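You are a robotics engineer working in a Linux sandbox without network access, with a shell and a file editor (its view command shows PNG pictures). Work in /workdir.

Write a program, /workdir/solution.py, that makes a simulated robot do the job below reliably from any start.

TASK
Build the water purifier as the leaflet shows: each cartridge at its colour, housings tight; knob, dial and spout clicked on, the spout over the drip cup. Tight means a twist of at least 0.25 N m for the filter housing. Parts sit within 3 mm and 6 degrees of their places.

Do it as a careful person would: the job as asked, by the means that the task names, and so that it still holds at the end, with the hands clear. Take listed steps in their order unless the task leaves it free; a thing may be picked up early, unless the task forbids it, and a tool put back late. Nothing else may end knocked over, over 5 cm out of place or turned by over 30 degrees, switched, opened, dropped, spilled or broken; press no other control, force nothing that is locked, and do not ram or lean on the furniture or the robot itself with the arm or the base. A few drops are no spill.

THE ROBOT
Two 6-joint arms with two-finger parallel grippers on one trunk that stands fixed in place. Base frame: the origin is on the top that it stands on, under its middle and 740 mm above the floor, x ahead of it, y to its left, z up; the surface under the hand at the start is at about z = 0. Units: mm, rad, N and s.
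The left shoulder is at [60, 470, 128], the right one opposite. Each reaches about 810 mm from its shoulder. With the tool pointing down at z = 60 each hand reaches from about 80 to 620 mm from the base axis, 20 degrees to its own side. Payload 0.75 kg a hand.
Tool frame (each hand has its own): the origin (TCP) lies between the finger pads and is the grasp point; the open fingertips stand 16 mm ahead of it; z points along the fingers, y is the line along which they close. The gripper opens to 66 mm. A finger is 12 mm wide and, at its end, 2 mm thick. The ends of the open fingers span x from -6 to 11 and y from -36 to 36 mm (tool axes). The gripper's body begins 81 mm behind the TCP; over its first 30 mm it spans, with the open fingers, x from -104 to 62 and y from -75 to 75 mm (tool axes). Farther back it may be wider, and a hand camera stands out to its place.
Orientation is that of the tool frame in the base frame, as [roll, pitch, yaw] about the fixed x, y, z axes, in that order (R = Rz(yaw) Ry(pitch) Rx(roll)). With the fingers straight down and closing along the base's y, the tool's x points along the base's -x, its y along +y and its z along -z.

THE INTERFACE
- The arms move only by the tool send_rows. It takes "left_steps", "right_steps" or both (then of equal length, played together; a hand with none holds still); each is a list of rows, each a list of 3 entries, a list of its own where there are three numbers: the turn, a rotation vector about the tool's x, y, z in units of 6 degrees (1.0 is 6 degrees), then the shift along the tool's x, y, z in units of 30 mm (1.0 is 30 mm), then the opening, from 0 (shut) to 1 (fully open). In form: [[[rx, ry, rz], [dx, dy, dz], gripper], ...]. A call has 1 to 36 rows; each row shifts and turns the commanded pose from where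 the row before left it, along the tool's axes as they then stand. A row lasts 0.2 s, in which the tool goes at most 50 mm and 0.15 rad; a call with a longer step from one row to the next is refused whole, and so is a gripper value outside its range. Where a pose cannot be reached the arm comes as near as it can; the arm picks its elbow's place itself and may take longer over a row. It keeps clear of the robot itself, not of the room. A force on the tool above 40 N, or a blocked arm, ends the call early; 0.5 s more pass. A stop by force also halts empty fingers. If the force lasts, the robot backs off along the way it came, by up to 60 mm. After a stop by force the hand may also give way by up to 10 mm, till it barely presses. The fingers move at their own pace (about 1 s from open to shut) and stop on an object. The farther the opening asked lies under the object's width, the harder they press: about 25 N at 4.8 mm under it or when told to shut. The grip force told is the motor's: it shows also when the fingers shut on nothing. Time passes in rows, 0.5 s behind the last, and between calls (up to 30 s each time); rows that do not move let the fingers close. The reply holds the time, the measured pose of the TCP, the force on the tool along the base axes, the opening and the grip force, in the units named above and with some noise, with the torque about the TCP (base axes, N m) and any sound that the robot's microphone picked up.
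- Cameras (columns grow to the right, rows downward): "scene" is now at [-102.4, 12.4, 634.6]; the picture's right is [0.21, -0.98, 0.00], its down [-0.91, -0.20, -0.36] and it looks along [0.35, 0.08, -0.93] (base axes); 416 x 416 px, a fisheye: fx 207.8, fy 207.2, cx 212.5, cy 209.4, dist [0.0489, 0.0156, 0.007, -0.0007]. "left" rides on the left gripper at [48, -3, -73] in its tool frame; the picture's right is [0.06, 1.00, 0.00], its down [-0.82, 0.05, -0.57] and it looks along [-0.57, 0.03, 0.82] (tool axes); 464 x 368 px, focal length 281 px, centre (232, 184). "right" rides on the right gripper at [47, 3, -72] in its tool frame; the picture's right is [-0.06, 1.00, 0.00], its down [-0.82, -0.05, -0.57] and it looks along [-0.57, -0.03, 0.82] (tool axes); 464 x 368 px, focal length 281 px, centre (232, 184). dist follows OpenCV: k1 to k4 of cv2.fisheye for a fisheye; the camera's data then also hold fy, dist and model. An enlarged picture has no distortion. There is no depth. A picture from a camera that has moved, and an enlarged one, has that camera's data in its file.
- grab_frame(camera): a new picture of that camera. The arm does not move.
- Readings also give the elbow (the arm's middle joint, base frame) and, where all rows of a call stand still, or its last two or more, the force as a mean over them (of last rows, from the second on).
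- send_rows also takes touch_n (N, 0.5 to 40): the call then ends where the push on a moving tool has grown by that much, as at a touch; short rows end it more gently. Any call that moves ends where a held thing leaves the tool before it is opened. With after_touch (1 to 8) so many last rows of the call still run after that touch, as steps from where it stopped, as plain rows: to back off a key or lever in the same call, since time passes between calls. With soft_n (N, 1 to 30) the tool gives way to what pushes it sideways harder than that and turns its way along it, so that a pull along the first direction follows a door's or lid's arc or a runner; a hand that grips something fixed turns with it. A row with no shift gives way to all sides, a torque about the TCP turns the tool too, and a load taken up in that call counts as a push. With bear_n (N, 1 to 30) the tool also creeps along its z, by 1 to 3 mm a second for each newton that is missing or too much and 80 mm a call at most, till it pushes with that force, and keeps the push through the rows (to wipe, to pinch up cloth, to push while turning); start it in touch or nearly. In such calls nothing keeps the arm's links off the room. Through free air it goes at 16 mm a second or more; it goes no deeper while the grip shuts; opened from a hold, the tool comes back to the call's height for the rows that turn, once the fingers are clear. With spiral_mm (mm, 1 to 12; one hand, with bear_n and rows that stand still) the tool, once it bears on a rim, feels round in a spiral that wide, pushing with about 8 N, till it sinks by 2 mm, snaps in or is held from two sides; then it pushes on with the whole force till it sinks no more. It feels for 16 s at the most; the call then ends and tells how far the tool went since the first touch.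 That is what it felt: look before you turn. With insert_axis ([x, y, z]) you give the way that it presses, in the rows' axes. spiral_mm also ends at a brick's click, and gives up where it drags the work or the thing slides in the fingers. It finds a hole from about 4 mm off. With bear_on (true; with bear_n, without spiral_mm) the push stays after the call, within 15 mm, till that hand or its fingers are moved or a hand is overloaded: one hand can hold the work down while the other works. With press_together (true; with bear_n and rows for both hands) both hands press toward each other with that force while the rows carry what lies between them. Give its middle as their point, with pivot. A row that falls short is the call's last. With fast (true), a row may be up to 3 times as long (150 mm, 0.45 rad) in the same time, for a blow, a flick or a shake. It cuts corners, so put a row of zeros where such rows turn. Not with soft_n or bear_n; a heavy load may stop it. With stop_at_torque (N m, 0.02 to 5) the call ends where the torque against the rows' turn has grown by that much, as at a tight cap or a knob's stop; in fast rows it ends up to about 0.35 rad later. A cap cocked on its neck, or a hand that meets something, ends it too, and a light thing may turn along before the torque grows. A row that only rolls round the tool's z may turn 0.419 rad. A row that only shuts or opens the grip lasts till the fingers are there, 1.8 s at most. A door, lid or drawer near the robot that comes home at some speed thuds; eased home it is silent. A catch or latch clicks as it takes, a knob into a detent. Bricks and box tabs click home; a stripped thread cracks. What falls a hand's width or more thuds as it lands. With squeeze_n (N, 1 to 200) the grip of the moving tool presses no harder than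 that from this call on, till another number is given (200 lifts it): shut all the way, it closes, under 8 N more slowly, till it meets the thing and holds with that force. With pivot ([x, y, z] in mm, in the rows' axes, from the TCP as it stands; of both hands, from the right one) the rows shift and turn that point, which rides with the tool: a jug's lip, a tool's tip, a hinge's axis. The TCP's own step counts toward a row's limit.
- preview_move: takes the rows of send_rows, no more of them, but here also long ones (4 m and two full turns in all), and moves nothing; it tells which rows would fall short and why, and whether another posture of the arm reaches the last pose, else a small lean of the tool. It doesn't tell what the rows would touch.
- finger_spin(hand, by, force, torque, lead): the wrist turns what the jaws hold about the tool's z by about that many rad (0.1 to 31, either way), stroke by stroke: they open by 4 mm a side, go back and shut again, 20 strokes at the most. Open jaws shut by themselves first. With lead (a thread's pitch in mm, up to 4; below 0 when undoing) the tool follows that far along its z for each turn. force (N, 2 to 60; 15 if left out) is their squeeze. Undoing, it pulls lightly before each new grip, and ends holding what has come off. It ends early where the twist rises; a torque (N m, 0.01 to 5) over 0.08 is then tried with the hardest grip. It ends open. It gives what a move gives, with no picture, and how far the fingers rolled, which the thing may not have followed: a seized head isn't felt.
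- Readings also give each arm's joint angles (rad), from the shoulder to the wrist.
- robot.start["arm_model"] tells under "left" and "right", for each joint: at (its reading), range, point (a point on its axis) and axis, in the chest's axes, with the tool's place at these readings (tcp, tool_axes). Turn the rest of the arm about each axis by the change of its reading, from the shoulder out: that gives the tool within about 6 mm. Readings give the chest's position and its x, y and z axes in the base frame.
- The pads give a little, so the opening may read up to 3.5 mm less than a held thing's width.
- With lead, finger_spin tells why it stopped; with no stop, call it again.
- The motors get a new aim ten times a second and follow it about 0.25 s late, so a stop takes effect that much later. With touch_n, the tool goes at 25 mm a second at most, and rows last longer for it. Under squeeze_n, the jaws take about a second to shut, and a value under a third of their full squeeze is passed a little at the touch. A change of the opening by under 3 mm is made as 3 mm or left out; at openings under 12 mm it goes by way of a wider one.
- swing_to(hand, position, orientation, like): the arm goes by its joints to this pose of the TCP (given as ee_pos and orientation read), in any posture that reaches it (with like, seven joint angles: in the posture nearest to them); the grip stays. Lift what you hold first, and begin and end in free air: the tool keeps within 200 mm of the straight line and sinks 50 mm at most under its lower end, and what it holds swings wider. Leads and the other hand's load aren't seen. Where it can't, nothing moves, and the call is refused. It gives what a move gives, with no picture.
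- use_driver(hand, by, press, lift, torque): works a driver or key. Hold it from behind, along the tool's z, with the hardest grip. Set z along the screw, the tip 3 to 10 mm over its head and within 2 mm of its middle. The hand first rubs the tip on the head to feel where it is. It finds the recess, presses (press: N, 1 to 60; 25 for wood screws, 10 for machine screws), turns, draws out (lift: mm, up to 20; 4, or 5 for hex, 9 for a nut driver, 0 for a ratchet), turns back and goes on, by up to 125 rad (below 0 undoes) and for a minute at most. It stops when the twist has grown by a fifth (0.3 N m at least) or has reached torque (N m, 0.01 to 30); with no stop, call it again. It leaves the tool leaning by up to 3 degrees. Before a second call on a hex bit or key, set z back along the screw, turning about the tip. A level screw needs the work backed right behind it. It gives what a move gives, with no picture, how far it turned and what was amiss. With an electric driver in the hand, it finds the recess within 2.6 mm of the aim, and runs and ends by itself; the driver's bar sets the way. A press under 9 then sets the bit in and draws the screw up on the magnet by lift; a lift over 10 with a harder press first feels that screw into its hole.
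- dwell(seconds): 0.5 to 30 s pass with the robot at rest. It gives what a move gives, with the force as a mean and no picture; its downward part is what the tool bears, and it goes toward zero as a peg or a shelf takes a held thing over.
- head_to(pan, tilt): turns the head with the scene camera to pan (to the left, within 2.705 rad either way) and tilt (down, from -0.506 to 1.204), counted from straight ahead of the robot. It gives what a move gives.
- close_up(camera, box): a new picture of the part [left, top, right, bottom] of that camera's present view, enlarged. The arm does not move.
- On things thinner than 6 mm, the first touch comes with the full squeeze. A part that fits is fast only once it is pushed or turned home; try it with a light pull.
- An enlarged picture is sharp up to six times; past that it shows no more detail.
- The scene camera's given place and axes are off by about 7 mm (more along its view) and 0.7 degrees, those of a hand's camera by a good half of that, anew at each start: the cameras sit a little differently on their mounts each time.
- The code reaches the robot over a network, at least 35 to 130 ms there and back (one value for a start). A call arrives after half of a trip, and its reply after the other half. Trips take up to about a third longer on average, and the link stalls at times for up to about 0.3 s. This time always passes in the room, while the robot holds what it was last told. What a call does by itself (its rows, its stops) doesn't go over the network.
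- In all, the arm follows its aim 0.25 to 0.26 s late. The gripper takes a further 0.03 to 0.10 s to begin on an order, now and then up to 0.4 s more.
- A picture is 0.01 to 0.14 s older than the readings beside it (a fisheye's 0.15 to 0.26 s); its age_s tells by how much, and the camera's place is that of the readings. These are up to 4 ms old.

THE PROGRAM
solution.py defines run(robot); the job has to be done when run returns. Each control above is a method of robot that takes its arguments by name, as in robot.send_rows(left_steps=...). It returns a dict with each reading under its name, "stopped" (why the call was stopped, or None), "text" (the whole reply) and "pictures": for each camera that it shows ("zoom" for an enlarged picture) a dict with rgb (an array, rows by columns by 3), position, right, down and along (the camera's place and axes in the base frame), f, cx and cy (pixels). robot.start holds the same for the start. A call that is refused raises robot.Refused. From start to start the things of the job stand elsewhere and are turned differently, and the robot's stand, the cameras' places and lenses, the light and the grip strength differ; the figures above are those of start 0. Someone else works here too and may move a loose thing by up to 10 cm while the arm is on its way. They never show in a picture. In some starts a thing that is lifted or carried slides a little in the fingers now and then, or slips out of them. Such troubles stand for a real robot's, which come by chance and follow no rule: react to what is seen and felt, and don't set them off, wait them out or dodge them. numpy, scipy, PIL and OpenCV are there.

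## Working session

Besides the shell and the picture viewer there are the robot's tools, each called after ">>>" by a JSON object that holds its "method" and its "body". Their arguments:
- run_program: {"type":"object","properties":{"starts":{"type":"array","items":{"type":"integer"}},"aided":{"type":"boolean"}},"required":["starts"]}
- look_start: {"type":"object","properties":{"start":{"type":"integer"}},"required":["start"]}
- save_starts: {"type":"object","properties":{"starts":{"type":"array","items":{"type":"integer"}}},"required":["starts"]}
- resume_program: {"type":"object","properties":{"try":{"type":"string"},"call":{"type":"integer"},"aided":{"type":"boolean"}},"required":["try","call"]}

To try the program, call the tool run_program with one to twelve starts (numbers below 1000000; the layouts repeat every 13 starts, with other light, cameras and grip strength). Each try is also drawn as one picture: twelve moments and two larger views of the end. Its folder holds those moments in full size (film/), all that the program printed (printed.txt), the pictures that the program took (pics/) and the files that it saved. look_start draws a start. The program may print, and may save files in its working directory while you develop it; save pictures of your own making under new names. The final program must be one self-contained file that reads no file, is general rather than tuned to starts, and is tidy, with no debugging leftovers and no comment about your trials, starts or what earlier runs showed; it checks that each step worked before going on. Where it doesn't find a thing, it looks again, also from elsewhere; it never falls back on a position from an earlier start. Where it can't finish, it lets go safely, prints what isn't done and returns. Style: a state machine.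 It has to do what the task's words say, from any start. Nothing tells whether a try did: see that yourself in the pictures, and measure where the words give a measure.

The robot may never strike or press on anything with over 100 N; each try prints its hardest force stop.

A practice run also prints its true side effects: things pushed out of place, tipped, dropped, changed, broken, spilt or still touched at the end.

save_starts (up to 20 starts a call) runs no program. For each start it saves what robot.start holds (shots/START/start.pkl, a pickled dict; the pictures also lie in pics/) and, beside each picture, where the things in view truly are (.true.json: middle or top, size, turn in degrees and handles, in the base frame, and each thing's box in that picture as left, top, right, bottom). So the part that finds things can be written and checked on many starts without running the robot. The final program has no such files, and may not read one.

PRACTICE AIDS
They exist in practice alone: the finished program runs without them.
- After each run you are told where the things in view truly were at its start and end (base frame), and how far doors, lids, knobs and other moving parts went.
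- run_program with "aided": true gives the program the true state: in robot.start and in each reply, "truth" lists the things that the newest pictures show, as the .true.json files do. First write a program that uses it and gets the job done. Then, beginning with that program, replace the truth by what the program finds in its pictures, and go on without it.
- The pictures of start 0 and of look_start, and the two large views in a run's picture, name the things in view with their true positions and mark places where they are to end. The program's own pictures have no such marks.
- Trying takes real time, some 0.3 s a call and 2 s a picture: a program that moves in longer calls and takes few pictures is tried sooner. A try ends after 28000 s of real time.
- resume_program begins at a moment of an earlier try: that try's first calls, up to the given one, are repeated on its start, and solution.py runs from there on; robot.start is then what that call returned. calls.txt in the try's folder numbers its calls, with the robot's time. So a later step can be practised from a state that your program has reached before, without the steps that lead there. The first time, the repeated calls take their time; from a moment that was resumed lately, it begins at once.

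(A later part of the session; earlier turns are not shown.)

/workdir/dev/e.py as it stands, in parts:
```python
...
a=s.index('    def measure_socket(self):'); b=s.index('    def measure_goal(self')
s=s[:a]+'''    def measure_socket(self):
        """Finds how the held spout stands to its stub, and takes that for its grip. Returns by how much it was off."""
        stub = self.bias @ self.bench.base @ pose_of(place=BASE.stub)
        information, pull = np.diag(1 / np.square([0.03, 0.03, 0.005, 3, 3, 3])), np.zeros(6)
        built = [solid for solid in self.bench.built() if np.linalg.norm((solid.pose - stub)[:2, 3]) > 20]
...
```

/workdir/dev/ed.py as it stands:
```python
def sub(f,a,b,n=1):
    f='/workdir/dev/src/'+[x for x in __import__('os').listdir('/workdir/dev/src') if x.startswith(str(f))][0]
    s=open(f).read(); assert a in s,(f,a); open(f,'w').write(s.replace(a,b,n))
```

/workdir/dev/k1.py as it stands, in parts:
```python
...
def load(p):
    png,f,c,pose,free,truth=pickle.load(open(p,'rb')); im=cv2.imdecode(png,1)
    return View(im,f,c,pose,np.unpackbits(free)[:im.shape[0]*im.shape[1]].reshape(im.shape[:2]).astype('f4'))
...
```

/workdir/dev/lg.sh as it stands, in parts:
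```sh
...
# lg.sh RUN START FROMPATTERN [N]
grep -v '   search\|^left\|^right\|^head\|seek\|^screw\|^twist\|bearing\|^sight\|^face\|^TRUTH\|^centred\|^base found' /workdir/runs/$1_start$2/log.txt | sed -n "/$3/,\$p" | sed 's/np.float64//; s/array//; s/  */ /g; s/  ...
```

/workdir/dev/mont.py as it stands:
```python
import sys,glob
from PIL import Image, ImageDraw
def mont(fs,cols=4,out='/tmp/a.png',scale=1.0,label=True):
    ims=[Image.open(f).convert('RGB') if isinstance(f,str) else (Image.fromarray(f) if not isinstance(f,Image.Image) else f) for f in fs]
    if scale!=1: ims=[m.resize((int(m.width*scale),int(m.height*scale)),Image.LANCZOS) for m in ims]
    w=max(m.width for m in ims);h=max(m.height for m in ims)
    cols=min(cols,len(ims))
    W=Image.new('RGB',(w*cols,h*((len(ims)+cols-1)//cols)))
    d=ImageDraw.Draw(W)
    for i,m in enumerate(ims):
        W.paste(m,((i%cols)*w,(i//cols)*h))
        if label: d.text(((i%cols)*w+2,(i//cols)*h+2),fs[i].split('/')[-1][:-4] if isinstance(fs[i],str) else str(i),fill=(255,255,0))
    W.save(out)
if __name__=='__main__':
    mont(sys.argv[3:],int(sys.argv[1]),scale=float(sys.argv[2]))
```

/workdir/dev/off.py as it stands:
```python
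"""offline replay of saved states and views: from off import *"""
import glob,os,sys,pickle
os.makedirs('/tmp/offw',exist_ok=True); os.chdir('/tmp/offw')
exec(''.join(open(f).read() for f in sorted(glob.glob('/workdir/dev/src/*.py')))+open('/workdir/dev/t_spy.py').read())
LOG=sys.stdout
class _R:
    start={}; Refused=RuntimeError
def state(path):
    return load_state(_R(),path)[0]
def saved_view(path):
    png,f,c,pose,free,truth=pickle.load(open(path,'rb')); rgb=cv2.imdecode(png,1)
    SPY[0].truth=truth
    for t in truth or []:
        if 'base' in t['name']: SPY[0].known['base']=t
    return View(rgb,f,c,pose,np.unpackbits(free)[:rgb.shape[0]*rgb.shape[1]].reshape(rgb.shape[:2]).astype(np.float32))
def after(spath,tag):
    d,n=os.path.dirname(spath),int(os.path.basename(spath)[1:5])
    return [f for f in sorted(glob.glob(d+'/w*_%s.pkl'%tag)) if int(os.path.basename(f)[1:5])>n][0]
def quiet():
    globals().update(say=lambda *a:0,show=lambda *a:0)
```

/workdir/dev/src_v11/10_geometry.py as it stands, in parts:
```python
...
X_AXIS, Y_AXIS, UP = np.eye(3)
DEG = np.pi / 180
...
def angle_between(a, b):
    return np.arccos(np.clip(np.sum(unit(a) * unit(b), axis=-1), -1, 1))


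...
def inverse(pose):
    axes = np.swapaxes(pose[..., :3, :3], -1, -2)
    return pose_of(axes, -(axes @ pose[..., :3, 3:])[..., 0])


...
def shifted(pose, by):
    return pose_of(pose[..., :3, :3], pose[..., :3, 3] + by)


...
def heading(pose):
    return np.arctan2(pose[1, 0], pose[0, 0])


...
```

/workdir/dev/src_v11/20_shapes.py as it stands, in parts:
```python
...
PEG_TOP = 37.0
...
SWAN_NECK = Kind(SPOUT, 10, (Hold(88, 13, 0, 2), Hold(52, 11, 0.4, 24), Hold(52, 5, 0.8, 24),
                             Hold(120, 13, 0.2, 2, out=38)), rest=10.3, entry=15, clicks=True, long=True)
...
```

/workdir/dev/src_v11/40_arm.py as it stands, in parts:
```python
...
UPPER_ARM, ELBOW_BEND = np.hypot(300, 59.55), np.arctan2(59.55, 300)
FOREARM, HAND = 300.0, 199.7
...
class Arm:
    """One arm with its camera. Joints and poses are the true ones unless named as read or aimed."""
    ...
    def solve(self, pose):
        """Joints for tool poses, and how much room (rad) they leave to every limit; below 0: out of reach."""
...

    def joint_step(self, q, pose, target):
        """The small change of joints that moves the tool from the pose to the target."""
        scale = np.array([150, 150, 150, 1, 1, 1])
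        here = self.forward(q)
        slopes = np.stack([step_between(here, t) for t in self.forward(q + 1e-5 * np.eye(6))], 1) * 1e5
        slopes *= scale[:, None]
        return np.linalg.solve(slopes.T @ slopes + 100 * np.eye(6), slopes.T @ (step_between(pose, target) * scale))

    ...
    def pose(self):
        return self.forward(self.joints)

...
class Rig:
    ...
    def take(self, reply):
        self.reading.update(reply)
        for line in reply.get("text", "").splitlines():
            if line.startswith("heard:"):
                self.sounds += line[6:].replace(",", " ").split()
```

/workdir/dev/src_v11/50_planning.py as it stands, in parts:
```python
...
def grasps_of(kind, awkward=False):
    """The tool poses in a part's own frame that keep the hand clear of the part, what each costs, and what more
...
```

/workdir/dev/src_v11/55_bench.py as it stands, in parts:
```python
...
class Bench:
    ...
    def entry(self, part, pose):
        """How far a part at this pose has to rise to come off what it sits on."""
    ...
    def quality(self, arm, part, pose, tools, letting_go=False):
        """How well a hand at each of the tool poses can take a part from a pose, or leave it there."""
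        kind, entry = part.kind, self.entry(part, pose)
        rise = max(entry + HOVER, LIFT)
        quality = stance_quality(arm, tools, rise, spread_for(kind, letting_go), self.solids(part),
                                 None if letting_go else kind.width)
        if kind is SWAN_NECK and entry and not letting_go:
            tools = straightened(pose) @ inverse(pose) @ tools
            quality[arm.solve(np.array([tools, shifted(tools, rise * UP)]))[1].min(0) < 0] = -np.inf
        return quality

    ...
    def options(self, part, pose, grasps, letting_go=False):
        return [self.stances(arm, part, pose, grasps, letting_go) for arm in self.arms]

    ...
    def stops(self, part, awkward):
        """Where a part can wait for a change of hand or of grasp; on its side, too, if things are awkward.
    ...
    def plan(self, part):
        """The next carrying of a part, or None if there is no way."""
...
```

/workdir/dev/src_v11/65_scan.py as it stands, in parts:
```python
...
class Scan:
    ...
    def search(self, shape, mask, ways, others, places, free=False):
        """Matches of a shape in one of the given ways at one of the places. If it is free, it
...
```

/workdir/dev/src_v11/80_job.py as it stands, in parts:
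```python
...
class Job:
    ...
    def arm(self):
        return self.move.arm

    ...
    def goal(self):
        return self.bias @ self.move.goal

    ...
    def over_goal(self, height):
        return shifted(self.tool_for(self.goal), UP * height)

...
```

```bash
cd /workdir/dev; cat > q1.py <<'EOF'
from off import *
d='/workdir/runs/055_start1028/'
for f in ('s0154_bring','s0155_align','s0160_line_up','s0161_retreat'):
    job=state(d+f+'.pkl'); a=job.arm
    print(f,'joints',a.joints,'room',a.solve(a.pose)[1],'held',(a.pose@job.grip)[:3,3],'goal',job.goal[:3,3],'entry',job.entry, job.bench.entry(job.part,a.pose@job.grip))
    for h in (0,20,job.entry+8,job.entry+10,job.entry+35):
        print('   ',h,*a.solve(job.over_goal(h)))
print(a.limits,a.offsets)
print(PEG_TOP,SWAN_NECK)
EOF
python3 q1.py; grep -n '^16[0-2] ' /workdir/runs/055_start1028/texts.txt | cut -c1-400
```

```text
s0154_bring joints [ 0.65  0.19  1.65  0.12  1.55 -2.68] room 0.33578723856945564 held [ 329.06 -231.61   45.76] goal [217.62 121.32  39.22] entry 12.0 0.0
    0 [ 1.29  0.83  0.62  0.06  1.43 -0.2 ] 0.07263703022948145
    20 [ 1.29  0.86  0.49  0.05  1.52 -0.19] 0.07263703022948145
    20.0 [ 1.29  0.86  0.49  0.05  1.52 -0.19] 0.07263703022948145
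    22.0 [ 1.29  0.86  0.48  0.05  1.54 -0.19] 0.07263703022948145
    47.0 [ 1.29  0.96  0.2   0.06  1.72 -0.18] -0.2
s0155_align joints [ 1.29  0.87  0.47  0.05  1.54 -0.19] room 0.06897037484147275 held [217.67 121.55  62.01] goal [217.87 120.99  39.3 ] entry 12.0 0.0
    0 [ 1.29  0.82  0.63  0.05  1.42 -0.2 ] 0.07239315778262026
    20 [ 1.29  0.85  0.51  0.05  1.51 -0.19] 0.07239315778262026
    20.0 [ 1.29  0.85  0.51  0.05  1.51 -0.19] 0.07239315778262026
    22.0 [ 1.29  0.85  0.49  0.05  1.53 -0.19] 0.07239315778262026
    47.0 [ 1.29  0.96  0.2   0.05  1.71 -0.18] -0.2
s0160_line_up joints [ 1.29  0.86  0.47  0.05  1.55 -0.19] room 0.07189652407905481 held [221.24 122.26  58.85] goal [216.09 119.93  38.78] entry 12.0 0.0
    0 [ 1.3   1.03  0.2   0.04  1.72 -0.14] -0.2
    20 [ 1.3   1.    0.2   0.04  1.75 -0.14] -0.2
    20.0 [ 1.3   1.    0.2   0.04  1.75 -0.14] -0.2
    22.0 [ 1.3   1.    0.2   0.04  1.75 -0.14] -0.2
    47.0 [ 1.3   0.96  0.2   0.04  1.79 -0.13] -0.2
s0161_retreat joints [ 1.29  0.86  0.49  0.05  1.53 -0.19] room 0.07272775998704065 held [220.93 120.51  49.71] goal [216.09 119.93  38.78] entry 12.0 1.59300156259782
    0 [ 1.3   1.03  0.2   0.04  1.72 -0.14] -0.2
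    20 [ 1.3   1.    0.2   0.04  1.75 -0.14] -0.2
    20.0 [ 1.3   1.    0.2   0.04  1.75 -0.14] -0.2
    22.0 [ 1.3   1.    0.2   0.04  1.75 -0.14] -0.2
    47.0 [ 1.3   0.96  0.2   0.04  1.79 -0.13] -0.2
[[-2.    1.37]
 [-1.82  1.22]
 [ 0.03  3.11]
 [-3.05  3.05]
 [-1.83  2.2 ]
 [-3.05  3.05]] [ 0.03  0.    0.   -0.08 -0.03 -0.  ]
37.0 Kind(shape=<off.SwanNeck object at 0x7fb58e86c590>, width=10, holds=(Hold(height=88, past=13, cost=0, sides=2, out=0.0), Hold(height=52, past=11, cost=0.4, sides=24, out=0.0), Hold(height=52, past=5, cost=0.8, sides=24, out=0.0), Hold(height=120, past=13, cost=0.2, sides=2, out=38)), rest=10.3, entry=15, drop=0.0, wall=0.0, straddle=0.0, clicks=True, long=True)
572:160 grab_frame {'camera': 'right'} None 
578:161 swing_to {'hand': 'right', 'position': [221.55, 112.1, 177.88], 'like': [1.26, 0.83, 0.0, 0.46, 0.13, 1.58, -0.19], 'orientation': [3.06, 0.29, -1.69]} 275.9 
580:162 send_rows {'right_steps': 1, 'squeeze_n': 200} 276.9 right joints allow a turn about the tool's z of: [3.142, -2.793]
```

```bash
cd /workdir/dev; grep -l "leaves the arm's reach" /workdir/runs/05[0-9]_start*/log.txt /workdir/runs/04[0-9]_start*/log.txt | while read f; do echo $f $(grep "TROUBLE" $f | grep reach | awk '{print $2}' | tr '\n' ' '); done; cat /workdir/runs/05[3-5]_start*/log.txt | grep TROUBLE | cut -c1-110 | sort | uniq -c | sort -rn | head -30
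```

```text
/workdir/runs/054_start1015/log.txt release
/workdir/runs/055_start1028/log.txt line_up
/workdir/runs/043_start56/log.txt retreat leave_housing seize leave_housing
/workdir/runs/043_start58/log.txt leave_housing seize seize leave_housing leave_housing leave_housing leave_housing leave_housing leave_housing
/workdir/runs/043_start59/log.txt leave_housing seize seize leave_housing seize seize leave_housing
/workdir/runs/043_start60/log.txt leave_housing leave_housing leave_housing leave_housing leave_housing leave_housing leave_housing leave_housing leave_housing leave_housing
/workdir/runs/043_start63/log.txt leave_housing leave_housing leave_housing leave_housing leave_housing leave_housing
/workdir/runs/044_start58/log.txt tamp
/workdir/runs/046_start73/log.txt lift withdraw withdraw withdraw withdraw withdraw withdraw withdraw withdraw withdraw withdraw withdraw withdraw withdraw withdraw withdraw withdraw withdraw withdraw withdraw withdraw
     35 TROUBLE search the spout is not to be seen
     20 TROUBLE plan no hand can bring the spout to its place
     11 TROUBLE review the spout is not where it was
      9 TROUBLE insert the spout does not go on
      8 TROUBLE click the spout has not clicked on
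      5 TROUBLE locate the spout is not where it was
      3 TROUBLE inspect the spout has not stayed where it was put
      2 TROUBLE locate the filter housing 1 is not where it was
      2 TROUBLE lift the right arm was stopped: stopped in row 7 (right hand): the held thing left the tool; the comma
      2 TROUBLE bring the left arm was stopped: stopped in row 5 (left hand): the held thing left the tool; the comman
      1 TROUBLE screw the filter housing 3 does not take the thread
      1 TROUBLE screw the filter housing 1 does not take the thread
      1 TROUBLE release a straight move leaves the arm's reach
      1 TROUBLE locate the spout collar is not where it was
      1 TROUBLE line_up the right arm was stopped: stopped in row 5 (right hand): the force on the tool changed by as 
      1 TROUBLE line_up the right arm was stopped: stopped in row 4 (right hand): the force on the tool changed by as 
      1 TROUBLE line_up the right arm was stopped: out of reach
      1 TROUBLE line_up a straight move leaves the arm's reach
      1 TROUBLE lift the right arm was stopped: stopped in row 9 (right hand): the held thing left the tool; the comma
      1 TROUBLE lift the left arm was stopped: stopped in row 3 (left hand): the held thing left the tool; the command
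      1 TROUBLE lift the filter housing 2 is not in the fingers
      1 TROUBLE inspect the sealing ring 3 does not sit right
      1 TROUBLE inspect the drip grille does not sit right
      1 TROUBLE insert the right arm was stopped: stopped in row 3 (right hand): the force on the tool changed by as m
      1 TROUBLE insert the right arm was stopped: out of reach
      1 TROUBLE grasp the spout collar is not in the fingers
      1 TROUBLE grasp the sealing ring 3 is not in the fingers
      1 TROUBLE grasp the sealing ring 1 is not in the fingers
      1 TROUBLE bring there is no place to set the spout down
      1 TROUBLE bring the left arm was stopped: stopped in row 6 (left hand): the held thing left the tool; the comman
```

```bash
cd /workdir/dev; grep -h 'PLAN spout' /workdir/runs/05[3-5]_start*/log.txt | grep -v collar | sed 's/np.float64//; s/array//; s/  */ /g' | cut -c1-140 | head -50
```

```text
PLAN spout right merit 1.30 seat leans 28 24 from [ 267.52 -193.73 11.86] truth [-0.3 2. -0.7 3.6 4. ]
PLAN spout right merit 1.26 seat leans 47 43 from [ 401.34 -118.29 11.89] truth [ 1.8 1.7 -0.7 3.6 4. ]
PLAN spout right merit 2.19 seat leans 3 0 from [ 296.6 -229.72 12.14] truth [ 1.3 1.4 -0.2 3.1 4. ]
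PLAN spout right merit 0.99 seat leans 33 37 from [ 356.49 -273.78 12.13] truth [-2. 0.2 -0.5 3.6 4. ]
PLAN spout right merit 1.05 (([141.12, 54.87]), (64.7585358175591)) leans 13 14 from [ 346.09 -151.09 11.92] truth [-1.7 -1.5 -0.6 3.5 4. ]
PLAN spout left merit 1.46 seat leans 42 37 from [139.67 53.61 38.14] truth [-7.4 1.4 -0.3 5. 5. ]
PLAN spout right merit 1.66 (([221.3 , 120.88]), (85.4295017885677)) leans 12 16 from [ 335.78 -229.61 12.13] truth [ 1.1 0.7 -0.5 3.7 4. ]
PLAN spout right merit 2.19 seat leans 3 0 from [ 245.24 -223.34 12.1 ] truth [ 2.7 -0.1 -0.3 3.2 4. ]
PLAN spout right merit 0.99 seat leans 47 43 from [ 362.71 -157.61 12.07] truth [ 2.1 1.5 -0.5 3.6 4. ]
PLAN spout right merit 2.21 seat leans 3 0 from [ 300.64 -288.28 12.35] truth [-0.1 0.3 0.2 3. 4. ]
PLAN spout right merit 1.26 seat leans 28 24 from [ 268.17 -194.06 11.86] truth [-0.2 1.8 -0.8 3.7 4. ]
PLAN spout right merit 2.11 seat leans 3 0 from [ 295.98 -230.64 12.12] truth [ 2.3 1. -0.2 3.3 4. ]
PLAN spout right merit 1.06 (([137.77, 54.47]), (64.6410413958038)) leans 13 14 from [ 342.53 -152.2 11.86] truth [-1.5 -0.8 -0.7 3.5 4. ]
PLAN spout left merit -7.80 (([161.33, 262.96]), (-63.04799286550814)) leans 42 48 from [ 83.15 -11.21 59.46] truth [ -2.5 -3.8 19.8 110.8 9
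PLAN spout left merit -5.17 (([161.33, 262.96]), (-63.04799286550814)) leans 32 33 from [94.37 -7.87 55.19] truth [ 0.7 0.7 15.9 107.9 95. ]
PLAN spout left merit -0.56 seat leans 67 52 from [91.7 -6.99 24.91] truth [-5.4 3.3 17.5 79.1 95. ]
PLAN spout left merit -7.55 (([161.33, 262.96]), (-63.04799286550814)) leans 33 49 from [ 78.41 -13.19 36.57] truth [ -6. -3.2 13.7 100.1 95
PLAN spout left merit -7.64 (([161.33, 262.96]), (-63.04799286550814)) leans 42 48 from [ 83.46 -11.19 59.41] truth [ -2.4 -3.7 19.9 110.8 9
PLAN spout right merit 1.60 (([216.32, 120.53]), (85.58819894238363)) leans 13 16 from [ 328.69 -229.82 12.22] truth [-1.5 -0.5 -0.1 3.2 4. 
PLAN spout left merit 1.89 seat leans 16 16 from [217.43 120.04 45.37] truth [ 0.4 -5.2 10. 0.3 4. ]
PLAN spout right merit 2.11 seat leans 3 0 from [ 244.59 -223.96 12.02] truth [ 3. -0.4 -0.4 3.3 4. ]
PLAN spout right merit -0.93 (([ 323.4 , -130.26]), (-80.3755944025214)) leans 42 48 from [ 339.59 -176.69 11.19] truth [ 2.1 -2.8 8.2 86.3 
PLAN spout right merit 0.05 (([ 323.4 , -130.26]), (-35.37559440252141)) leans 40 56 from [ 338.28 -180.25 39.56] truth [-1.2 -0.8 7.5 94.8 
PLAN spout right merit 0.03 (([ 323.4 , -130.26]), (-35.37559440252141)) leans 40 56 from [ 338.12 -180.12 39.51] truth [-1.4 -0.8 7.2 95. 8
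PLAN spout right merit 2.13 seat leans 3 0 from [ 297.07 -288.02 12.34] truth [0.2 1.4 0.2 2.9 4. ]
PLAN spout right merit 2.12 seat leans 3 0 from [ 356.91 -272.13 12.4 ] truth [ 1.5 0.3 -0.1 3.4 4. ]
PLAN spout right merit 1.06 (([137.85, 54.41]), (64.58957539494497)) leans 12 14 from [ 342.33 -152.37 11.87] truth [-1.6 -0.8 -0.6 3.5 4. ]
PLAN spout left merit 1.29 seat leans 42 37 from [134.28 51.6 37.77] truth [-1.8 -2.9 -0.7 5.1 5. ]
PLAN spout right merit 2.11 seat leans 3 0 from [ 244.61 -223.88 12.04] truth [ 2.9 -0.4 -0.4 3.3 4. ]
PLAN spout right merit 1.27 seat leans 28 24 from [ 269.82 -193.9 11.75] truth [-0.3 2. -0.9 3.7 4. ]
PLAN spout right merit 1.05 (([141.43, 54.12]), (64.61070673135191)) leans 12 14 from [ 345.88 -152.47 11.87] truth [-1.7 -0.5 -0.6 3.5 4. ]
PLAN spout left merit 1.28 seat leans 42 37 from [137.18 50.16 38.03] truth [-1.9 -3. -0.4 5. 4. ]
PLAN spout right merit 1.61 (([217.87, 120.99]), (85.18937109227488)) leans 13 16 from [ 328.19 -230.36 12.22] truth [-1.2 -0.7 -0.1 3.3 4. 
PLAN spout left merit -7.76 seat leans 49 85 from [289.61 109.25 13.85] truth [ 2.4 -9.3 -19.5 94.3 113. ]
PLAN spout left merit -7.75 seat leans 49 85 from [289.7 109.5 13.89] truth [ 2.5 -9. -19.4 94.3 113. ]
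PLAN spout right merit 2.13 seat leans 3 0 from [ 296.5 -287.4 12.48] truth [0.4 1.2 0.4 2.8 4. ]
```

```bash
cd /workdir/dev; cat > e.py <<'EOF'
from ed import sub
sub(40,'''    def joint_step(self, q, pose, target):''','''    def stretch(self, pose):
        """How nearly the arm is at full stretch for tool poses: 0 with a hand's width to spare, 1 with none."""
        reach = np.linalg.norm(pose[..., :3, 3] - pose[..., :3, 2] * HAND - self.shoulder, axis=-1)
        return np.clip(1 - (UPPER_ARM + FOREARM - reach) / 60, 0, 1)

    def joint_step(self, q, pose, target):''')
sub(55,'''        if kind is SWAN_NECK and entry and not letting_go:
''','''        if kind is SWAN_NECK and letting_go:  # if it turns in the fingers, the arm has to make up for that
            quality -= 1.5 * arm.stretch(shifted(tools, rise * UP)) ** 2
        elif kind is SWAN_NECK and entry:
''')
EOF
python3 e.py
cat > q1.py <<'EOF'
from off import *
import re
seen={}
for d in sorted(glob.glob('/workdir/runs/0[45][0-9]_start*'))[::-1]:
    k=int(d.split('start')[-1]); L=k%13
    if L in seen: continue
    try: log=open(d+'/log.txt').read()
    except: continue
    m=re.search(r'-- (\d+) plan .*\nPLAN spout (left|right)',log)
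    if not m: continue
    try: job=state(d+'/s%04d_plan.pkl'%int(m.group(1)))
    except Exception as e: print(d,e); continue
    seen[L]=job
plain=Arm.stretch
for L,job in sorted(seen.items()):
    out=[]
    for w in (0,1):
        Arm.stretch=lambda s,p:plain(s,p)*w
        pose=job.part.pose; mv=job.bench.plan(job.part); a=mv.arm
        out.append('%s %.2f %s leans %.0f %.0f stretch %.2f/%.2f room %.2f grip %s'%(a.side,mv.merit,'seat' if mv.final else 'stop %d'%(heading(inverse(job.bench.base@job.part.seat)@mv.goal)/DEG),angle_between(mv.take[:3,2],-UP)/DEG,angle_between(mv.put[:3,2],-UP)/DEG,plain(a,mv.take),plain(a,shifted(mv.put,25*UP)),a.solve(mv.put)[1],(inverse(pose)@mv.take)[:3,3].round()))
    print(L,' | '.join(out))
EOF
python3 q1.py
```

```text
0 right 1.05 stop 0 leans 12 14 stretch 0.00/0.71 room 0.02 grip [ 41.  -1. 123.] | right 1.05 stop 0 leans 12 14 stretch 0.00/0.71 room 0.02 grip [ 41.  -1. 123.]
1 right 1.61 stop 90 leans 13 16 stretch 0.00/0.89 room 0.07 grip [ 2.  0. 92.] | right 1.61 stop 90 leans 13 16 stretch 0.00/0.89 room 0.07 grip [ 2.  0. 92.]
2 right 2.11 seat leans 3 0 stretch 0.00/0.00 room 0.42 grip [-3.  0. 91.] | right 2.11 seat leans 3 0 stretch 0.00/0.00 room 0.42 grip [-3.  0. 91.]
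3 right 0.99 seat leans 47 43 stretch 0.00/0.78 room 0.30 grip [ 4. -0. 88.] | right 1.34 stop 180 leans 44 48 stretch 0.00/0.61 room 0.35 grip [-4.  0. 88.]
4 right 2.13 seat leans 3 0 stretch 0.00/0.00 room 0.60 grip [-3. -0. 91.] | right 2.13 seat leans 3 0 stretch 0.00/0.00 room 0.60 grip [-3. -0. 91.]
5 right 2.12 seat leans 3 0 stretch 0.00/0.00 room 0.63 grip [-3.  0. 91.] | right 2.12 seat leans 3 0 stretch 0.00/0.00 room 0.63 grip [-3.  0. 91.]
6 right 2.22 seat leans 3 0 stretch 0.00/0.00 room 0.69 grip [-3. -0. 91.] | right 2.22 seat leans 3 0 stretch 0.00/0.00 room 0.69 grip [-3. -0. 91.]
7 right 1.21 seat leans 33 37 stretch 0.00/0.00 room 0.08 grip [ 1.  0. 92.] | right 1.21 seat leans 33 37 stretch 0.00/0.00 room 0.08 grip [ 1.  0. 92.]
8 left 0.36 seat leans 30 28 stretch 0.51/0.00 room 0.18 grip [ 36.  -1. 123.] | left 0.36 seat leans 30 28 stretch 0.51/0.00 room 0.18 grip [ 36.  -1. 123.]
9 right 1.27 seat leans 28 24 stretch 0.00/0.83 room 0.30 grip [-2. -0. 92.] | right 1.43 stop 15 leans 23 23 stretch 0.00/0.62 room 0.44 grip [ 35.  -1. 123.]
10 right 1.26 seat leans 47 43 stretch 0.00/0.67 room 0.35 grip [-0.  0. 92.] | right 0.99 seat leans 47 43 stretch 0.00/0.59 room 0.37 grip [ 4.  0. 88.]
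11 right 2.11 seat leans 3 0 stretch 0.00/0.00 room 0.52 grip [-3.  0. 91.] | right 2.11 seat leans 3 0 stretch 0.00/0.00 room 0.52 grip [-3.  0. 91.]
12 right 0.99 seat leans 33 37 stretch 0.00/0.86 room 0.09 grip [ 1.  0. 92.] | right 1.58 stop 59 leans 33 37 stretch 0.00/0.74 room 0.27 grip [ 39.   0. 124.]
```

```bash
cd /workdir/dev; cat > q2.py <<'EOF'
exec(open('/workdir/dev/q1.py').read().split('plain=Arm')[0])
plain=Arm.stretch
Arm.stretch=lambda s,p:plain(s,p)*0
for L in (0,1,3,9,10,12):
    job=seen[L]; b=job.bench; part=job.part; kind=part.kind
    grasps,costs,push=grasps_of(kind,False)
    takes=b.options(part,part.pose,grasps)
    seat=b.base@part.seat
    goals=[seat]+b.stops(part,False)
    rows=[]
    for i,g in enumerate(goals):
        puts=b.options(part,g,grasps,i==0)
        for arm,(t,qa),(p,qb) in zip(b.arms,takes,puts):
            if i==0: qb=qb-push
            m=np.minimum(qa,qb)+.2*np.maximum(qa,qb)-costs
            st=plain(arm,shifted(p,25*UP))
            for j in np.flatnonzero(m>0.0): rows.append((i>0,st[j],m[j],arm.side,-45+15*(i-1),angle_between(p[j,:3,2],-UP)/DEG,grasps[j,:3,3].round(),arm.solve(p[j])[1]))
    print('layout',L)
    for stop in (False,True):
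        best=-9
        for r in sorted([r for r in rows if r[0]==stop],key=lambda r:(round(r[1],2),-r[2])):
            if r[2]>best+.03: best=r[2]; print('   %s stretch %.2f merit %.2f %s angle %d lean %.0f %s room %.2f'%r)
EOF
python3 q2.py
```

```text
layout 0
   False stretch 0.00 merit 0.04 left angle -60 lean 33 [ 36.  -2. 124.] room 0.30
   False stretch 0.41 merit 0.09 right angle -60 lean 24 [ 35.  -1. 122.] room 0.08
   False stretch 0.50 merit 0.25 right angle -60 lean 24 [ 41.  -1. 123.] room 0.09
   False stretch 0.69 merit 0.29 right angle -60 lean 14 [ 41.  -1. 123.] room 0.02
   True stretch 0.00 merit 1.15 right angle 180 lean 23 [ 35.   1. 123.] room 0.08
   True stretch 0.12 merit 1.24 right angle 90 lean 24 [ 2.  0. 92.] room 0.09
   True stretch 0.25 merit 1.37 right angle 90 lean 16 [ 2.  0. 92.] room 0.04
layout 1
   False stretch 0.66 merit 0.32 right angle -60 lean 24 [ 35.  -1. 122.] room 0.09
   False stretch 0.68 merit 0.36 right angle -60 lean 24 [ 41.  -1. 123.] room 0.11
   False stretch 0.76 merit 0.54 right angle -60 lean 23 [ 35.  -1. 123.] room 0.15
   False stretch 0.79 merit 0.58 right angle -60 lean 23 [ 41.  -1. 123.] room 0.16
   True stretch 0.00 merit 0.81 right angle 90 lean 31 [-4.  0. 89.] room 0.09
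   True stretch 0.03 merit 1.10 right angle 90 lean 31 [ 1.  0. 92.] room 0.09
   True stretch 0.43 merit 1.33 right angle 90 lean 24 [ 2.  0. 92.] room 0.08
   True stretch 0.89 merit 1.61 right angle 90 lean 16 [ 2.  0. 92.] room 0.07
layout 3
   False stretch 0.21 merit 0.34 right angle -60 lean 38 [ 42.  -0. 121.] room 0.34
   False stretch 0.27 merit 0.42 right angle -60 lean 38 [ 37.  -2. 124.] room 0.33
   False stretch 0.48 merit 0.48 right angle -60 lean 33 [ 42.  -1. 121.] room 0.30
   False stretch 0.54 merit 0.55 right angle -60 lean 33 [ 36.  -2. 124.] room 0.29
   False stretch 0.70 merit 0.60 right angle -60 lean 33 [ 37.  -1. 124.] room 0.37
   False stretch 0.78 merit 0.99 right angle -60 lean 43 [ 4.  0. 88.] room 0.30
   True stretch 0.00 merit 0.79 right angle 165 lean 56 [-4.  0. 87.] room 0.35
   True stretch 0.19 merit 1.02 right angle 165 lean 48 [-4.  0. 88.] room 0.38
   True stretch 0.27 merit 1.15 right angle 165 lean 48 [-0.  0. 92.] room 0.37
   True stretch 0.50 merit 1.24 right angle 165 lean 43 [ 0.  0. 92.] room 0.36
   True stretch 0.61 merit 1.34 right angle 180 lean 48 [-4.  0. 88.] room 0.35
layout 9
   False stretch 0.00 merit 0.44 right angle -60 lean 28 [ 42.  -1. 122.] room 0.49
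   False stretch 0.05 merit 0.56 right angle -60 lean 28 [ 36.  -1. 123.] room 0.48
   False stretch 0.31 merit 0.62 right angle -60 lean 24 [ 41.  -1. 122.] room 0.45
   False stretch 0.38 merit 0.72 right angle -60 lean 24 [ 35.  -1. 123.] room 0.44
   False stretch 0.52 merit 0.79 right angle -60 lean 20 [ 36.  -1. 124.] room 0.52
   False stretch 0.75 merit 1.22 right angle -60 lean 24 [ 4.  0. 90.] room 0.35
   False stretch 0.83 merit 1.27 right angle -60 lean 24 [-2.  0. 92.] room 0.30
   True stretch 0.00 merit 1.48 right angle 135 lean 48 [ 38.   0. 124.] room 0.36
   True stretch 0.19 merit 1.55 right angle 135 lean 43 [ 38.   0. 124.] room 0.46
   True stretch 0.52 merit 1.62 right angle 135 lean 37 [ 39.   0. 124.] room 0.46
layout 10
   False stretch 0.00 merit 0.20 right angle -60 lean 43 [ 42.  -0. 121.] room 0.37
   False stretch 0.03 merit 0.29 right angle -60 lean 43 [ 37.  -2. 124.] room 0.36
   False stretch 0.22 merit 0.36 right angle -60 lean 38 [ 42.  -0. 121.] room 0.34
   False stretch 0.26 merit 0.48 right angle -60 lean 38 [ 42.  -0. 121.] room 0.42
   False stretch 0.34 merit 0.57 right angle -60 lean 38 [ 37.  -1. 124.] room 0.41
   False stretch 0.56 merit 0.71 right angle -60 lean 37 [ 42.   0. 121.] room 0.47
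   False stretch 0.59 merit 1.23 right angle -60 lean 43 [ 4.  0. 88.] room 0.37
   True stretch 0.00 merit 1.05 left angle 225 lean 33 [ 36.  -2. 124.] room 0.73
   True stretch 0.44 merit 1.18 right angle -15 lean 43 [-0.  0. 92.] room 0.38
   True stretch 0.65 merit 1.27 right angle -30 lean 31 [ 37.   0. 124.] room 0.32
layout 12
   False stretch 0.48 merit 0.01 right angle -60 lean 38 [ 34.  -0. 121.] room 0.23
   False stretch 0.53 merit 0.14 right angle -60 lean 38 [ 39.  -2. 124.] room 0.24
   False stretch 0.64 merit 0.19 right angle -60 lean 37 [-5.  0. 54.] room 0.08
   False stretch 0.68 merit 0.40 right angle -60 lean 33 [ 34.  -1. 121.] room 0.27
   False stretch 0.74 merit 0.51 right angle -60 lean 33 [ 40.  -2. 124.] room 0.27
   False stretch 0.81 merit 0.90 right angle -60 lean 37 [-4.  0. 89.] room 0.08
   False stretch 0.86 merit 0.99 right angle -60 lean 37 [ 1.  0. 92.] room 0.09
   True stretch 0.00 merit 1.28 right angle 225 lean 31 [ 37.   0. 124.] room 0.21
   True stretch 0.24 merit 1.36 right angle 210 lean 26 [ 36.   1. 124.] room 0.23
   True stretch 0.28 merit 1.40 right angle 195 lean 28 [ 36.   1. 123.] room 0.26
   True stretch 0.37 merit 1.50 right angle 225 lean 24 [ 36.   0. 124.] room 0.22
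   True stretch 0.53 merit 1.54 right angle 210 lean 24 [ 36.   0. 124.] room 0.17
   True stretch 0.74 merit 1.58 right angle 60 lean 37 [ 39.   0. 124.] room 0.27
```

```bash
cd /workdir/runs; for d in 04[3-9]_start* 05[0-5]_start*; do k=${d#*start}; l=$(grep 'TRUTH spout [^c]' $d/log.txt | tail -1 | cut -c12-60); [ -n "$l" ] && grep -q 'is built' $d/printed.txt && echo "$((k%13)) $d $l"; done | sort -n | awk '{printf "%s %s yaw %s | ", $1,$2,$(NF>9?10:NF)}' | cut -c1-100; for d in 04[3-9]_start* 05[0-5]_start*; do k=${d#*start}; l=$(grep 'TRUTH spout [^c]' $d/log.txt | tail -1 | grep -o 'yaw -\?[0-9]*'); [ -n "$l" ] && grep -q 'is built' $d/printed.txt && echo "L$((k%13)) ${d/_start/:} $l"; done | sort -V | tr '\n' '|'
```

```text
0 043_start52 yaw -1 | 0 046_start65 yaw -1 | 0 047_start3003 yaw -2 | 0 053_start78 yaw -2 | 0 055_
L0 043:52 yaw -1|L0 046:65 yaw -1|L0 047:3003 yaw -2|L0 053:78 yaw -2|L0 055:1014 yaw 0|L0 055:1027 yaw 0|L1 047:3004 yaw -2|L1 054:1015 yaw -1|L2 046:67 yaw -2|L2 047:3005 yaw 4|L2 053:80 yaw -5|L2 055:1016 yaw -1|L3 043:55 yaw 3|L3 046:68 yaw -5|L3 053:81 yaw -1|L4 046:69 yaw -2|L4 052:6504 yaw -1|L4 054:1018 yaw -1|L4 055:1031 yaw -1|L5 046:70 yaw -2|L5 047:3008 yaw 0|L5 054:1019 yaw -4|L6 046:71 yaw 0|L7 046:72 yaw -1|L8 046:73 yaw 358|L9 047:3012 yaw -2|L9 052:6509 yaw -7|L9 053:74 yaw -2|L9 054:1010 yaw -2|L9 055:1023 yaw 4|L10 043:62 yaw -5|L10 053:75 yaw -1|L11 047:3001 yaw -1|L11 053:76 yaw 0|L11 054:1012 yaw -2|L12 046:64 yaw -2|L12 053:77 yaw 1|
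```

```bash
cd /workdir/runs; for d in 04[3-9]_start* 05[0-5]_start*; do k=${d#*start}; l=$(grep 'TRUTH spout [^c]' $d/log.txt | tail -1 | grep -o 'yaw -\?[0-9]*'); s=$(grep '^sight spout found' $d/log.txt | tail -1 | sed 's/  */ /g' | cut -c19-110); [ -n "$l" ] && grep -q 'is built' $d/printed.txt && echo "L$((k%13)) ${d/_start/:} $l $s"; done | sort -V | sed 's/truth.*//' | awk '{print}' | cut -c1-110; sed -n 150,175p /workdir/dev/t_spy.py
```

```text
L0 043:52 yaw -1 0.75/0.80 vis 0.88 [ 0.31 -0.42 1.44 -1.63 -1.02 0.66] 
L0 046:65 yaw -1 0.72/0.73 vis 0.90 [ 0.59 1.38 0.07 -2.27 1.72 -0.18] 
L0 047:3003 yaw -2 0.80/0.83 vis 0.83 [-0.11 0.26 -1.11 0.04 1.59 -0.16] 
L0 053:78 yaw -2 0.60/0.66 w0.00 vis 0.88 [ 0.07 -0.48 0.77 -0.72 -2.69 0.23] 
L0 055:1014 yaw 0 0.82/0.84 w0.14 vis 0.69 [-0.21 -0.5 0.06 0.15 -0.59 -0.13] 
L0 055:1027 yaw 0 0.69/0.71 w0.32 vis 0.79 [-0.16 0.12 2.84 0.62 0.23 -0.2 ] 
L1 047:3004 yaw -2 0.66/0.67 vis 0.90 [ 0.36 -0.11 0.66 0.49 1.53 0.04] 
L1 054:1015 yaw -1 0.61/0.62 w0.40 vis 1.00 [ 0.22 -0.01 0.7 0.22 -0.66 -0.15] 
L2 046:67 yaw -2 0.73/0.80 vis 0.64 [ 0.02 0.02 -0.12 -2.06 0.41 -0.01] 
L2 047:3005 yaw 4 0.62/0.65 vis 0.75 [-0.62 0.04 1.72 0.82 -0.11 0.01] 
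L2 053:80 yaw -5 0.56/0.61 w0.27 vis 0.72 [-0.68 0.14 -2.09 -0.02 -1.5 0.1 ] 
L2 055:1016 yaw -1 0.69/0.67 w0.68 vis 0.73 [-0.58 0.01 1.71 -1.5 -0.58 -0.18] 
L3 043:55 yaw 3 0.65/0.70 vis 0.81 [-0.22 -0.33 4.43 -0.44 0.06 0.65] 
L3 046:68 yaw -5 0.71/0.71 vis 0.71 [-0.25 0.99 -2.82 -1.56 -2.48 0.05] 
L3 053:81 yaw -1 0.79/0.81 w0.62 vis 0.93 [-0.26 0.42 0.48 -1.18 -0.05 -0.29] 
L4 046:69 yaw -2 0.72/0.78 vis 0.64 [ 0.26 0.12 0.36 -1.82 -0.93 0.12] 
L4 052:6504 yaw -1 0.69/0.76 vis 0.60 [-0.34 -0.04 2.56 -1.21 0.45 -0.04] 
L4 054:1018 yaw -1 0.76/0.80 w0.23 vis 0.73 [-0.12 0.19 0.79 -1.5 -0.34 0.05] 
L4 055:1031 yaw -1 0.73/0.76 w0.29 vis 0.72 [-0.31 -0.11 2.11 0.5 0.77 -0.11] 
L5 046:70 yaw -2 0.70/0.74 vis 0.73 [-0.3 0.14 0.38 0.4 -0.85 -0.05] 
L5 047:3008 yaw 0 0.82/0.85 vis 0.65 [-0.64 0.11 2.89 -1.86 -0.29 0.09] 
L5 054:1019 yaw -4 0.77/0.81 w0.32 vis 0.64 [-0.13 -0.07 -1.3 -0.81 0.08 -0.02] 
L6 046:71 yaw 0 0.72/0.74 vis 0.93 [ 0.14 0.09 2.27 -0.64 1.12 -0.07] 
L7 046:72 yaw -1 0.65/0.67 vis 0.91 [ 0.12 -0.25 -0.67 0.57 0.25 0.14] 
L8 046:73 yaw 358 0.63/0.64 vis 0.90 [-0.08 -0.12 -0.78 0.41 -2.12 0.05] 
L9 047:3012 yaw -2 0.74/0.75 vis 0.74 [ 0.1 -0.03 0.33 -0.33 0.7 -0.6 ] 
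L9 052:6509 yaw -7 0.77/0.81 vis 0.76 [ 0.12 0.29 -5.06 0.09 -1.15 -0.77] 
L9 053:74 yaw -2 0.79/0.82 w0.20 vis 0.69 [ 0.17 -0.02 0.41 -0.05 -0.54 -0.78] 
L9 054:1010 yaw -2 0.79/0.80 w0.19 vis 0.74 [-0.03 -0. 0.9 -1.71 1.18 -0.31] 
L9 055:1023 yaw 4 0.67/0.69 w0.48 vis 0.77 [ 0.03 -0.37 -1.2 1.1 -1.43 0.14] 
L10 043:62 yaw -5 0.68/0.69 vis 0.89 [-0.02 0.12 -1.14 -1.22 1.47 0.53] 
L10 053:75 yaw -1 0.66/0.70 w0.16 vis 0.76 [ 0.13 0.01 1.08 -1.73 -0.41 0.18] 
L11 047:3001 yaw -1 0.81/0.85 vis 0.70 [-0.26 0.03 0.47 -1.02 -1.39 -0.05] 
L11 053:76 yaw 0 0.67/0.71 w0.17 vis 0.71 [ 0.51 -0.14 2.41 -3.7 0.93 -0.01] 
L11 054:1012 yaw -2 0.66/0.70 w0.40 vis 0.76 [-0.29 0.15 0.28 0.78 -1.16 -0.02] 
L12 046:64 yaw -2 0.58/0.61 vis 0.91 [ 0.3 0.14 0.33 0.56 0.05 -0.06] 
L12 053:77 yaw 1 0.61/0.64 w0.29 vis 0.86 [-0.41 -0.02 0.03 0.43 -0.5 0.14] 
            p.done=True
            if p.kind in(BOWL,DRIP_CUP): job.bench.fixtures.insert(0,cylinder(29,0,144 if p.kind is BOWL else 51,(job.bench.base@p.seat)[:2,3]))
        return drive(job,'choose')
    drive(job,'orient')
```

```bash
cd /workdir/dev; grep -n 'def leaflet_steps' -A26 src/*.py | cut -d- -f3- | cut -c1-170; grep -n 'class PurifierBase' -A22 src/20_shapes.py | cut -c1-170; python3 - <<'EOF'
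import json,glob
f=sorted(glob.glob('/workdir/shots/*/pics/*scene*.true.json')+glob.glob('/workdir/start0/pics/*scene*.true.json'))
print(len(f),f[0])
d=json.load(open(f[0]))
T=d if isinstance(d,list) else d.get('things',d)
for t in (T if isinstance(T,list) else T.values()):
    s=json.dumps(t)
    if 'spout' in s or 'base' in s: print(s[:900])
EOF
```

```text
src/20_shapes.py:372:def leaflet_steps():
    """The parts in the leaflet's order."""
    steps = [(f"sealing ring {i + 1}", SEAL, BLACK, at) for i, at in enumerate(BASE.heads)]
    steps += [(f"{name} cartridge", FILTER, colour, at)
              for name, colour, at in zip(("sediment", "carbon", "membrane"), (WHITE, BLACK, BLUE), BASE.heads)]
    steps += [(f"filter housing {i + 1}", BOWL, CLEAR, BASE.heads[i]) for i in (1, 0, 2)]
    steps += [("month dial", MONTH_DIAL, ORANGE, BASE.dial_post), ("flow knob", FLOW_KNOB, BLUE, BASE.knob_post),
              ("drip cup", DRIP_CUP, GREY, BASE.seat), ("drip grille", DRIP_GRILLE, PALE, BASE.seat),
              ("spout collar", SPOUT_COLLAR, CHROME, BASE.stub), ("spout", SWAN_NECK, CHROME, BASE.stub)]
    return [Part(name, kind, colour, pose_of(turn(2, -92 * DEG), at + UP * kind.rest))
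            for name, kind, colour, at in steps]


116:class PurifierBase:
117-    """The base: x runs along it toward the spout, y toward the heads, and z = 0 is the table."""
118-    round = False
119-    half = (162.0, 75.0)
120-    heads = [np.array([x, 35.0, DECK]) for x in (-115.0, -31.0, 53.0)]
121-    labels = [np.array([x, -8.0, DECK]) for x in (-115.0, -31.0, 53.0)]
122-    dial_post = np.array([-115.0, -43.0, DECK])
123-    knob_post = np.array([49.0, -43.0, DECK])
124-    stub = np.array([127.0, 35.0, DECK])
125-    seat = np.array([122.0, -34.0, DECK])
126-
127-    def __init__(self):
128-        self.features = [(HEAD, at) for at in self.heads] + [
129-            (POST, self.dial_post), (POST, self.knob_post), (STUB, self.stub), (SEAT, self.seat)]
130-        self.bosses = [cylinder(23.4, DECK, DECK + 15, at[:2]) for at in self.heads]
131-        self.bosses += [cylinder(7.3, DECK, DECK + 30, at[:2]) for at in self.heads]
132-        self.bosses += [cylinder(8, DECK, DECK + 25, self.stub[:2])]
133-        self.bosses += [cylinder(4.5, DECK, DECK + 12, at[:2]) for at in (self.dial_post, self.knob_post)]
134-        self.solids = [box((-162, -75, 0), (162, 75, DECK)), cylinder(30, 0, DECK + 5, self.seat[:2])] + self.bosses
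135-
136-    def edges(self, eye):
137-        rows = []
138-        for i, middle in enumerate(self.labels):
13 /workdir/shots/0/pics/000_scene.true.json
{"name": "purifier base", "centre": [273.0, 33.0, 28.0], "size": [324.0, 150.0, 56.0], "yaw": 156.0, "tilt": 0, "foot_top_z": [0.0, 56.0], "box": [183, 135, 270, 222]}
{"name": "spout collar", "centre": [248.0, 264.0, 5.0], "size": [36.0, 36.0, 10.0], "yaw": -68.0, "tilt": 0, "foot_top_z": [0.0, 10.0], "box": [160, 165, 170, 175]}
{"name": "swan-neck spout", "centre": [313.0, -147.0, 73.0], "size": [22.0, 84.0, 125.0], "yaw": -104.0, "tilt": 4, "foot_top_z": [8.0, 138.0], "box": [279, 150, 293, 173]}
```

View /workdir/start0/pics/000_scene.png

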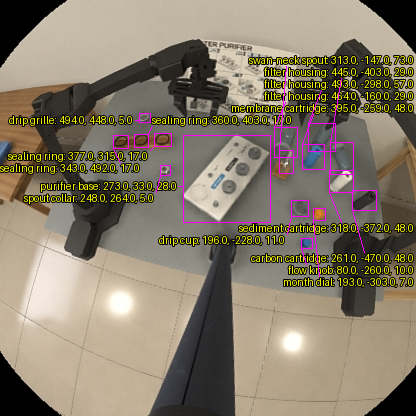

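```bash
cd /workdir; ls start0 start0/pics; ls runs/055_start1016 | grep -v '^[svwk][0-9]'; cat runs/055_start1016/printed.txt | cut -c1-300
```

```text
start0:
pics

start0/pics:
000_left.json
000_left.png
000_right.json
000_right.png
000_scene.json
000_scene.png
calls.txt
film
film.png
log.txt
pics
printed.txt
sag.txt
solution.py
texts.txt
the purifier is built
```

```bash
cd /workdir/dev; a=$(ls /workdir/runs/055_start1023/v*_sight.jpg | tail -1); b=$(ls /workdir/runs/047_start3005/v*_sight.jpg | tail -1); python3 mont.py 2 1.0 $a $b; tail -22 /workdir/runs/055_start1023/log.txt | grep -v seek | cut -c1-220; tail -12 /workdir/runs/047_start3005/log.txt | grep -v seek| cut -c1-220
```

```text
line-up [-0.49 -0.44  0.07 -0.85 -0.18  0.92] miss [-1.57 -0.7  15.71]
-- 211 insert 324 real 163
centred 0.3 [ 0.1   0.24 19.19]
down to 8 [ 1.46  0.86 17.19] [-11.8, -11.2, -4.3]
down to 8 [ 1.37 -0.09 17.42] [-11.8, -12.5, -4.8]
centred 4.9 [ 0.52  0.23 16.54]
down to 8 [ 0.99  2.95 16.51] [9.7, 8.7, 10.0]
centred 4.2 [-1.93 -1.   16.97]
   ! 228 stopped in row 6 (right hand): the force on the tool changed by as much as was asked; the commanded pose now lies on the row's line, as far along as the tool got []
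down to 8 [ 0.08 -0.57  5.58] [-12.6, -12.0, -5.4]
down to 4 [0.02 0.14 1.62] [8.9, 9.5, 3.6]
-- 230 click 346 real 178
   bearing [ 0.  0. -8.] [0.7, 1.3, 10.1] [458.04   6.74 123.31] []
   ! 232 None ['heard: snap']
   bearing [  0.   0. -16.] [11.4, 11.6, 19.7] [457.33   6.64 121.71] ['snap']
-- 233 release 351 real 181
-- 235 inspect 354 real 183
sight spout found 0.67/0.69 w0.48 vis 0.77 [ 0.03 -0.37 -1.2   1.1  -1.43  0.14] truth [-4.2  0.4 -0.1  0.4  0. ]
TRUTH spout [129.   3.] z[36.0, 161.0] tilt 0 yaw 4 base [327.0, -36.0, 28.0] 3.0
-- 236 choose 354 real 183
-- 236 finish 354 real 183
down to 4 [ 1.49 -0.2   4.08] [-0.5, -0.5, -1.7]
-- 353 click 497 real 416
   ! 354 None ['heard: snap']
   bearing [0.5, 2.0, 16.8]
press 26 [-1.71 -1.9  -8.57] [-1.8, -1.3, -2.5] ['snap']
-- 355 release 502 real 422
-- 357 inspect 505 real 424
sight spout found 0.62/0.65 vis 0.75 [-0.62  0.04  1.72  0.82 -0.11  0.01] truth [3.8 3.2 1.  0.6 0. ]
TRUTH spout [129.   3.] z[36.0, 161.0] tilt 0 yaw 4 base [301.0, -6.0, 28.0] -94.0
-- 358 choose 505 real 425
-- 358 finish 505 real 425
```

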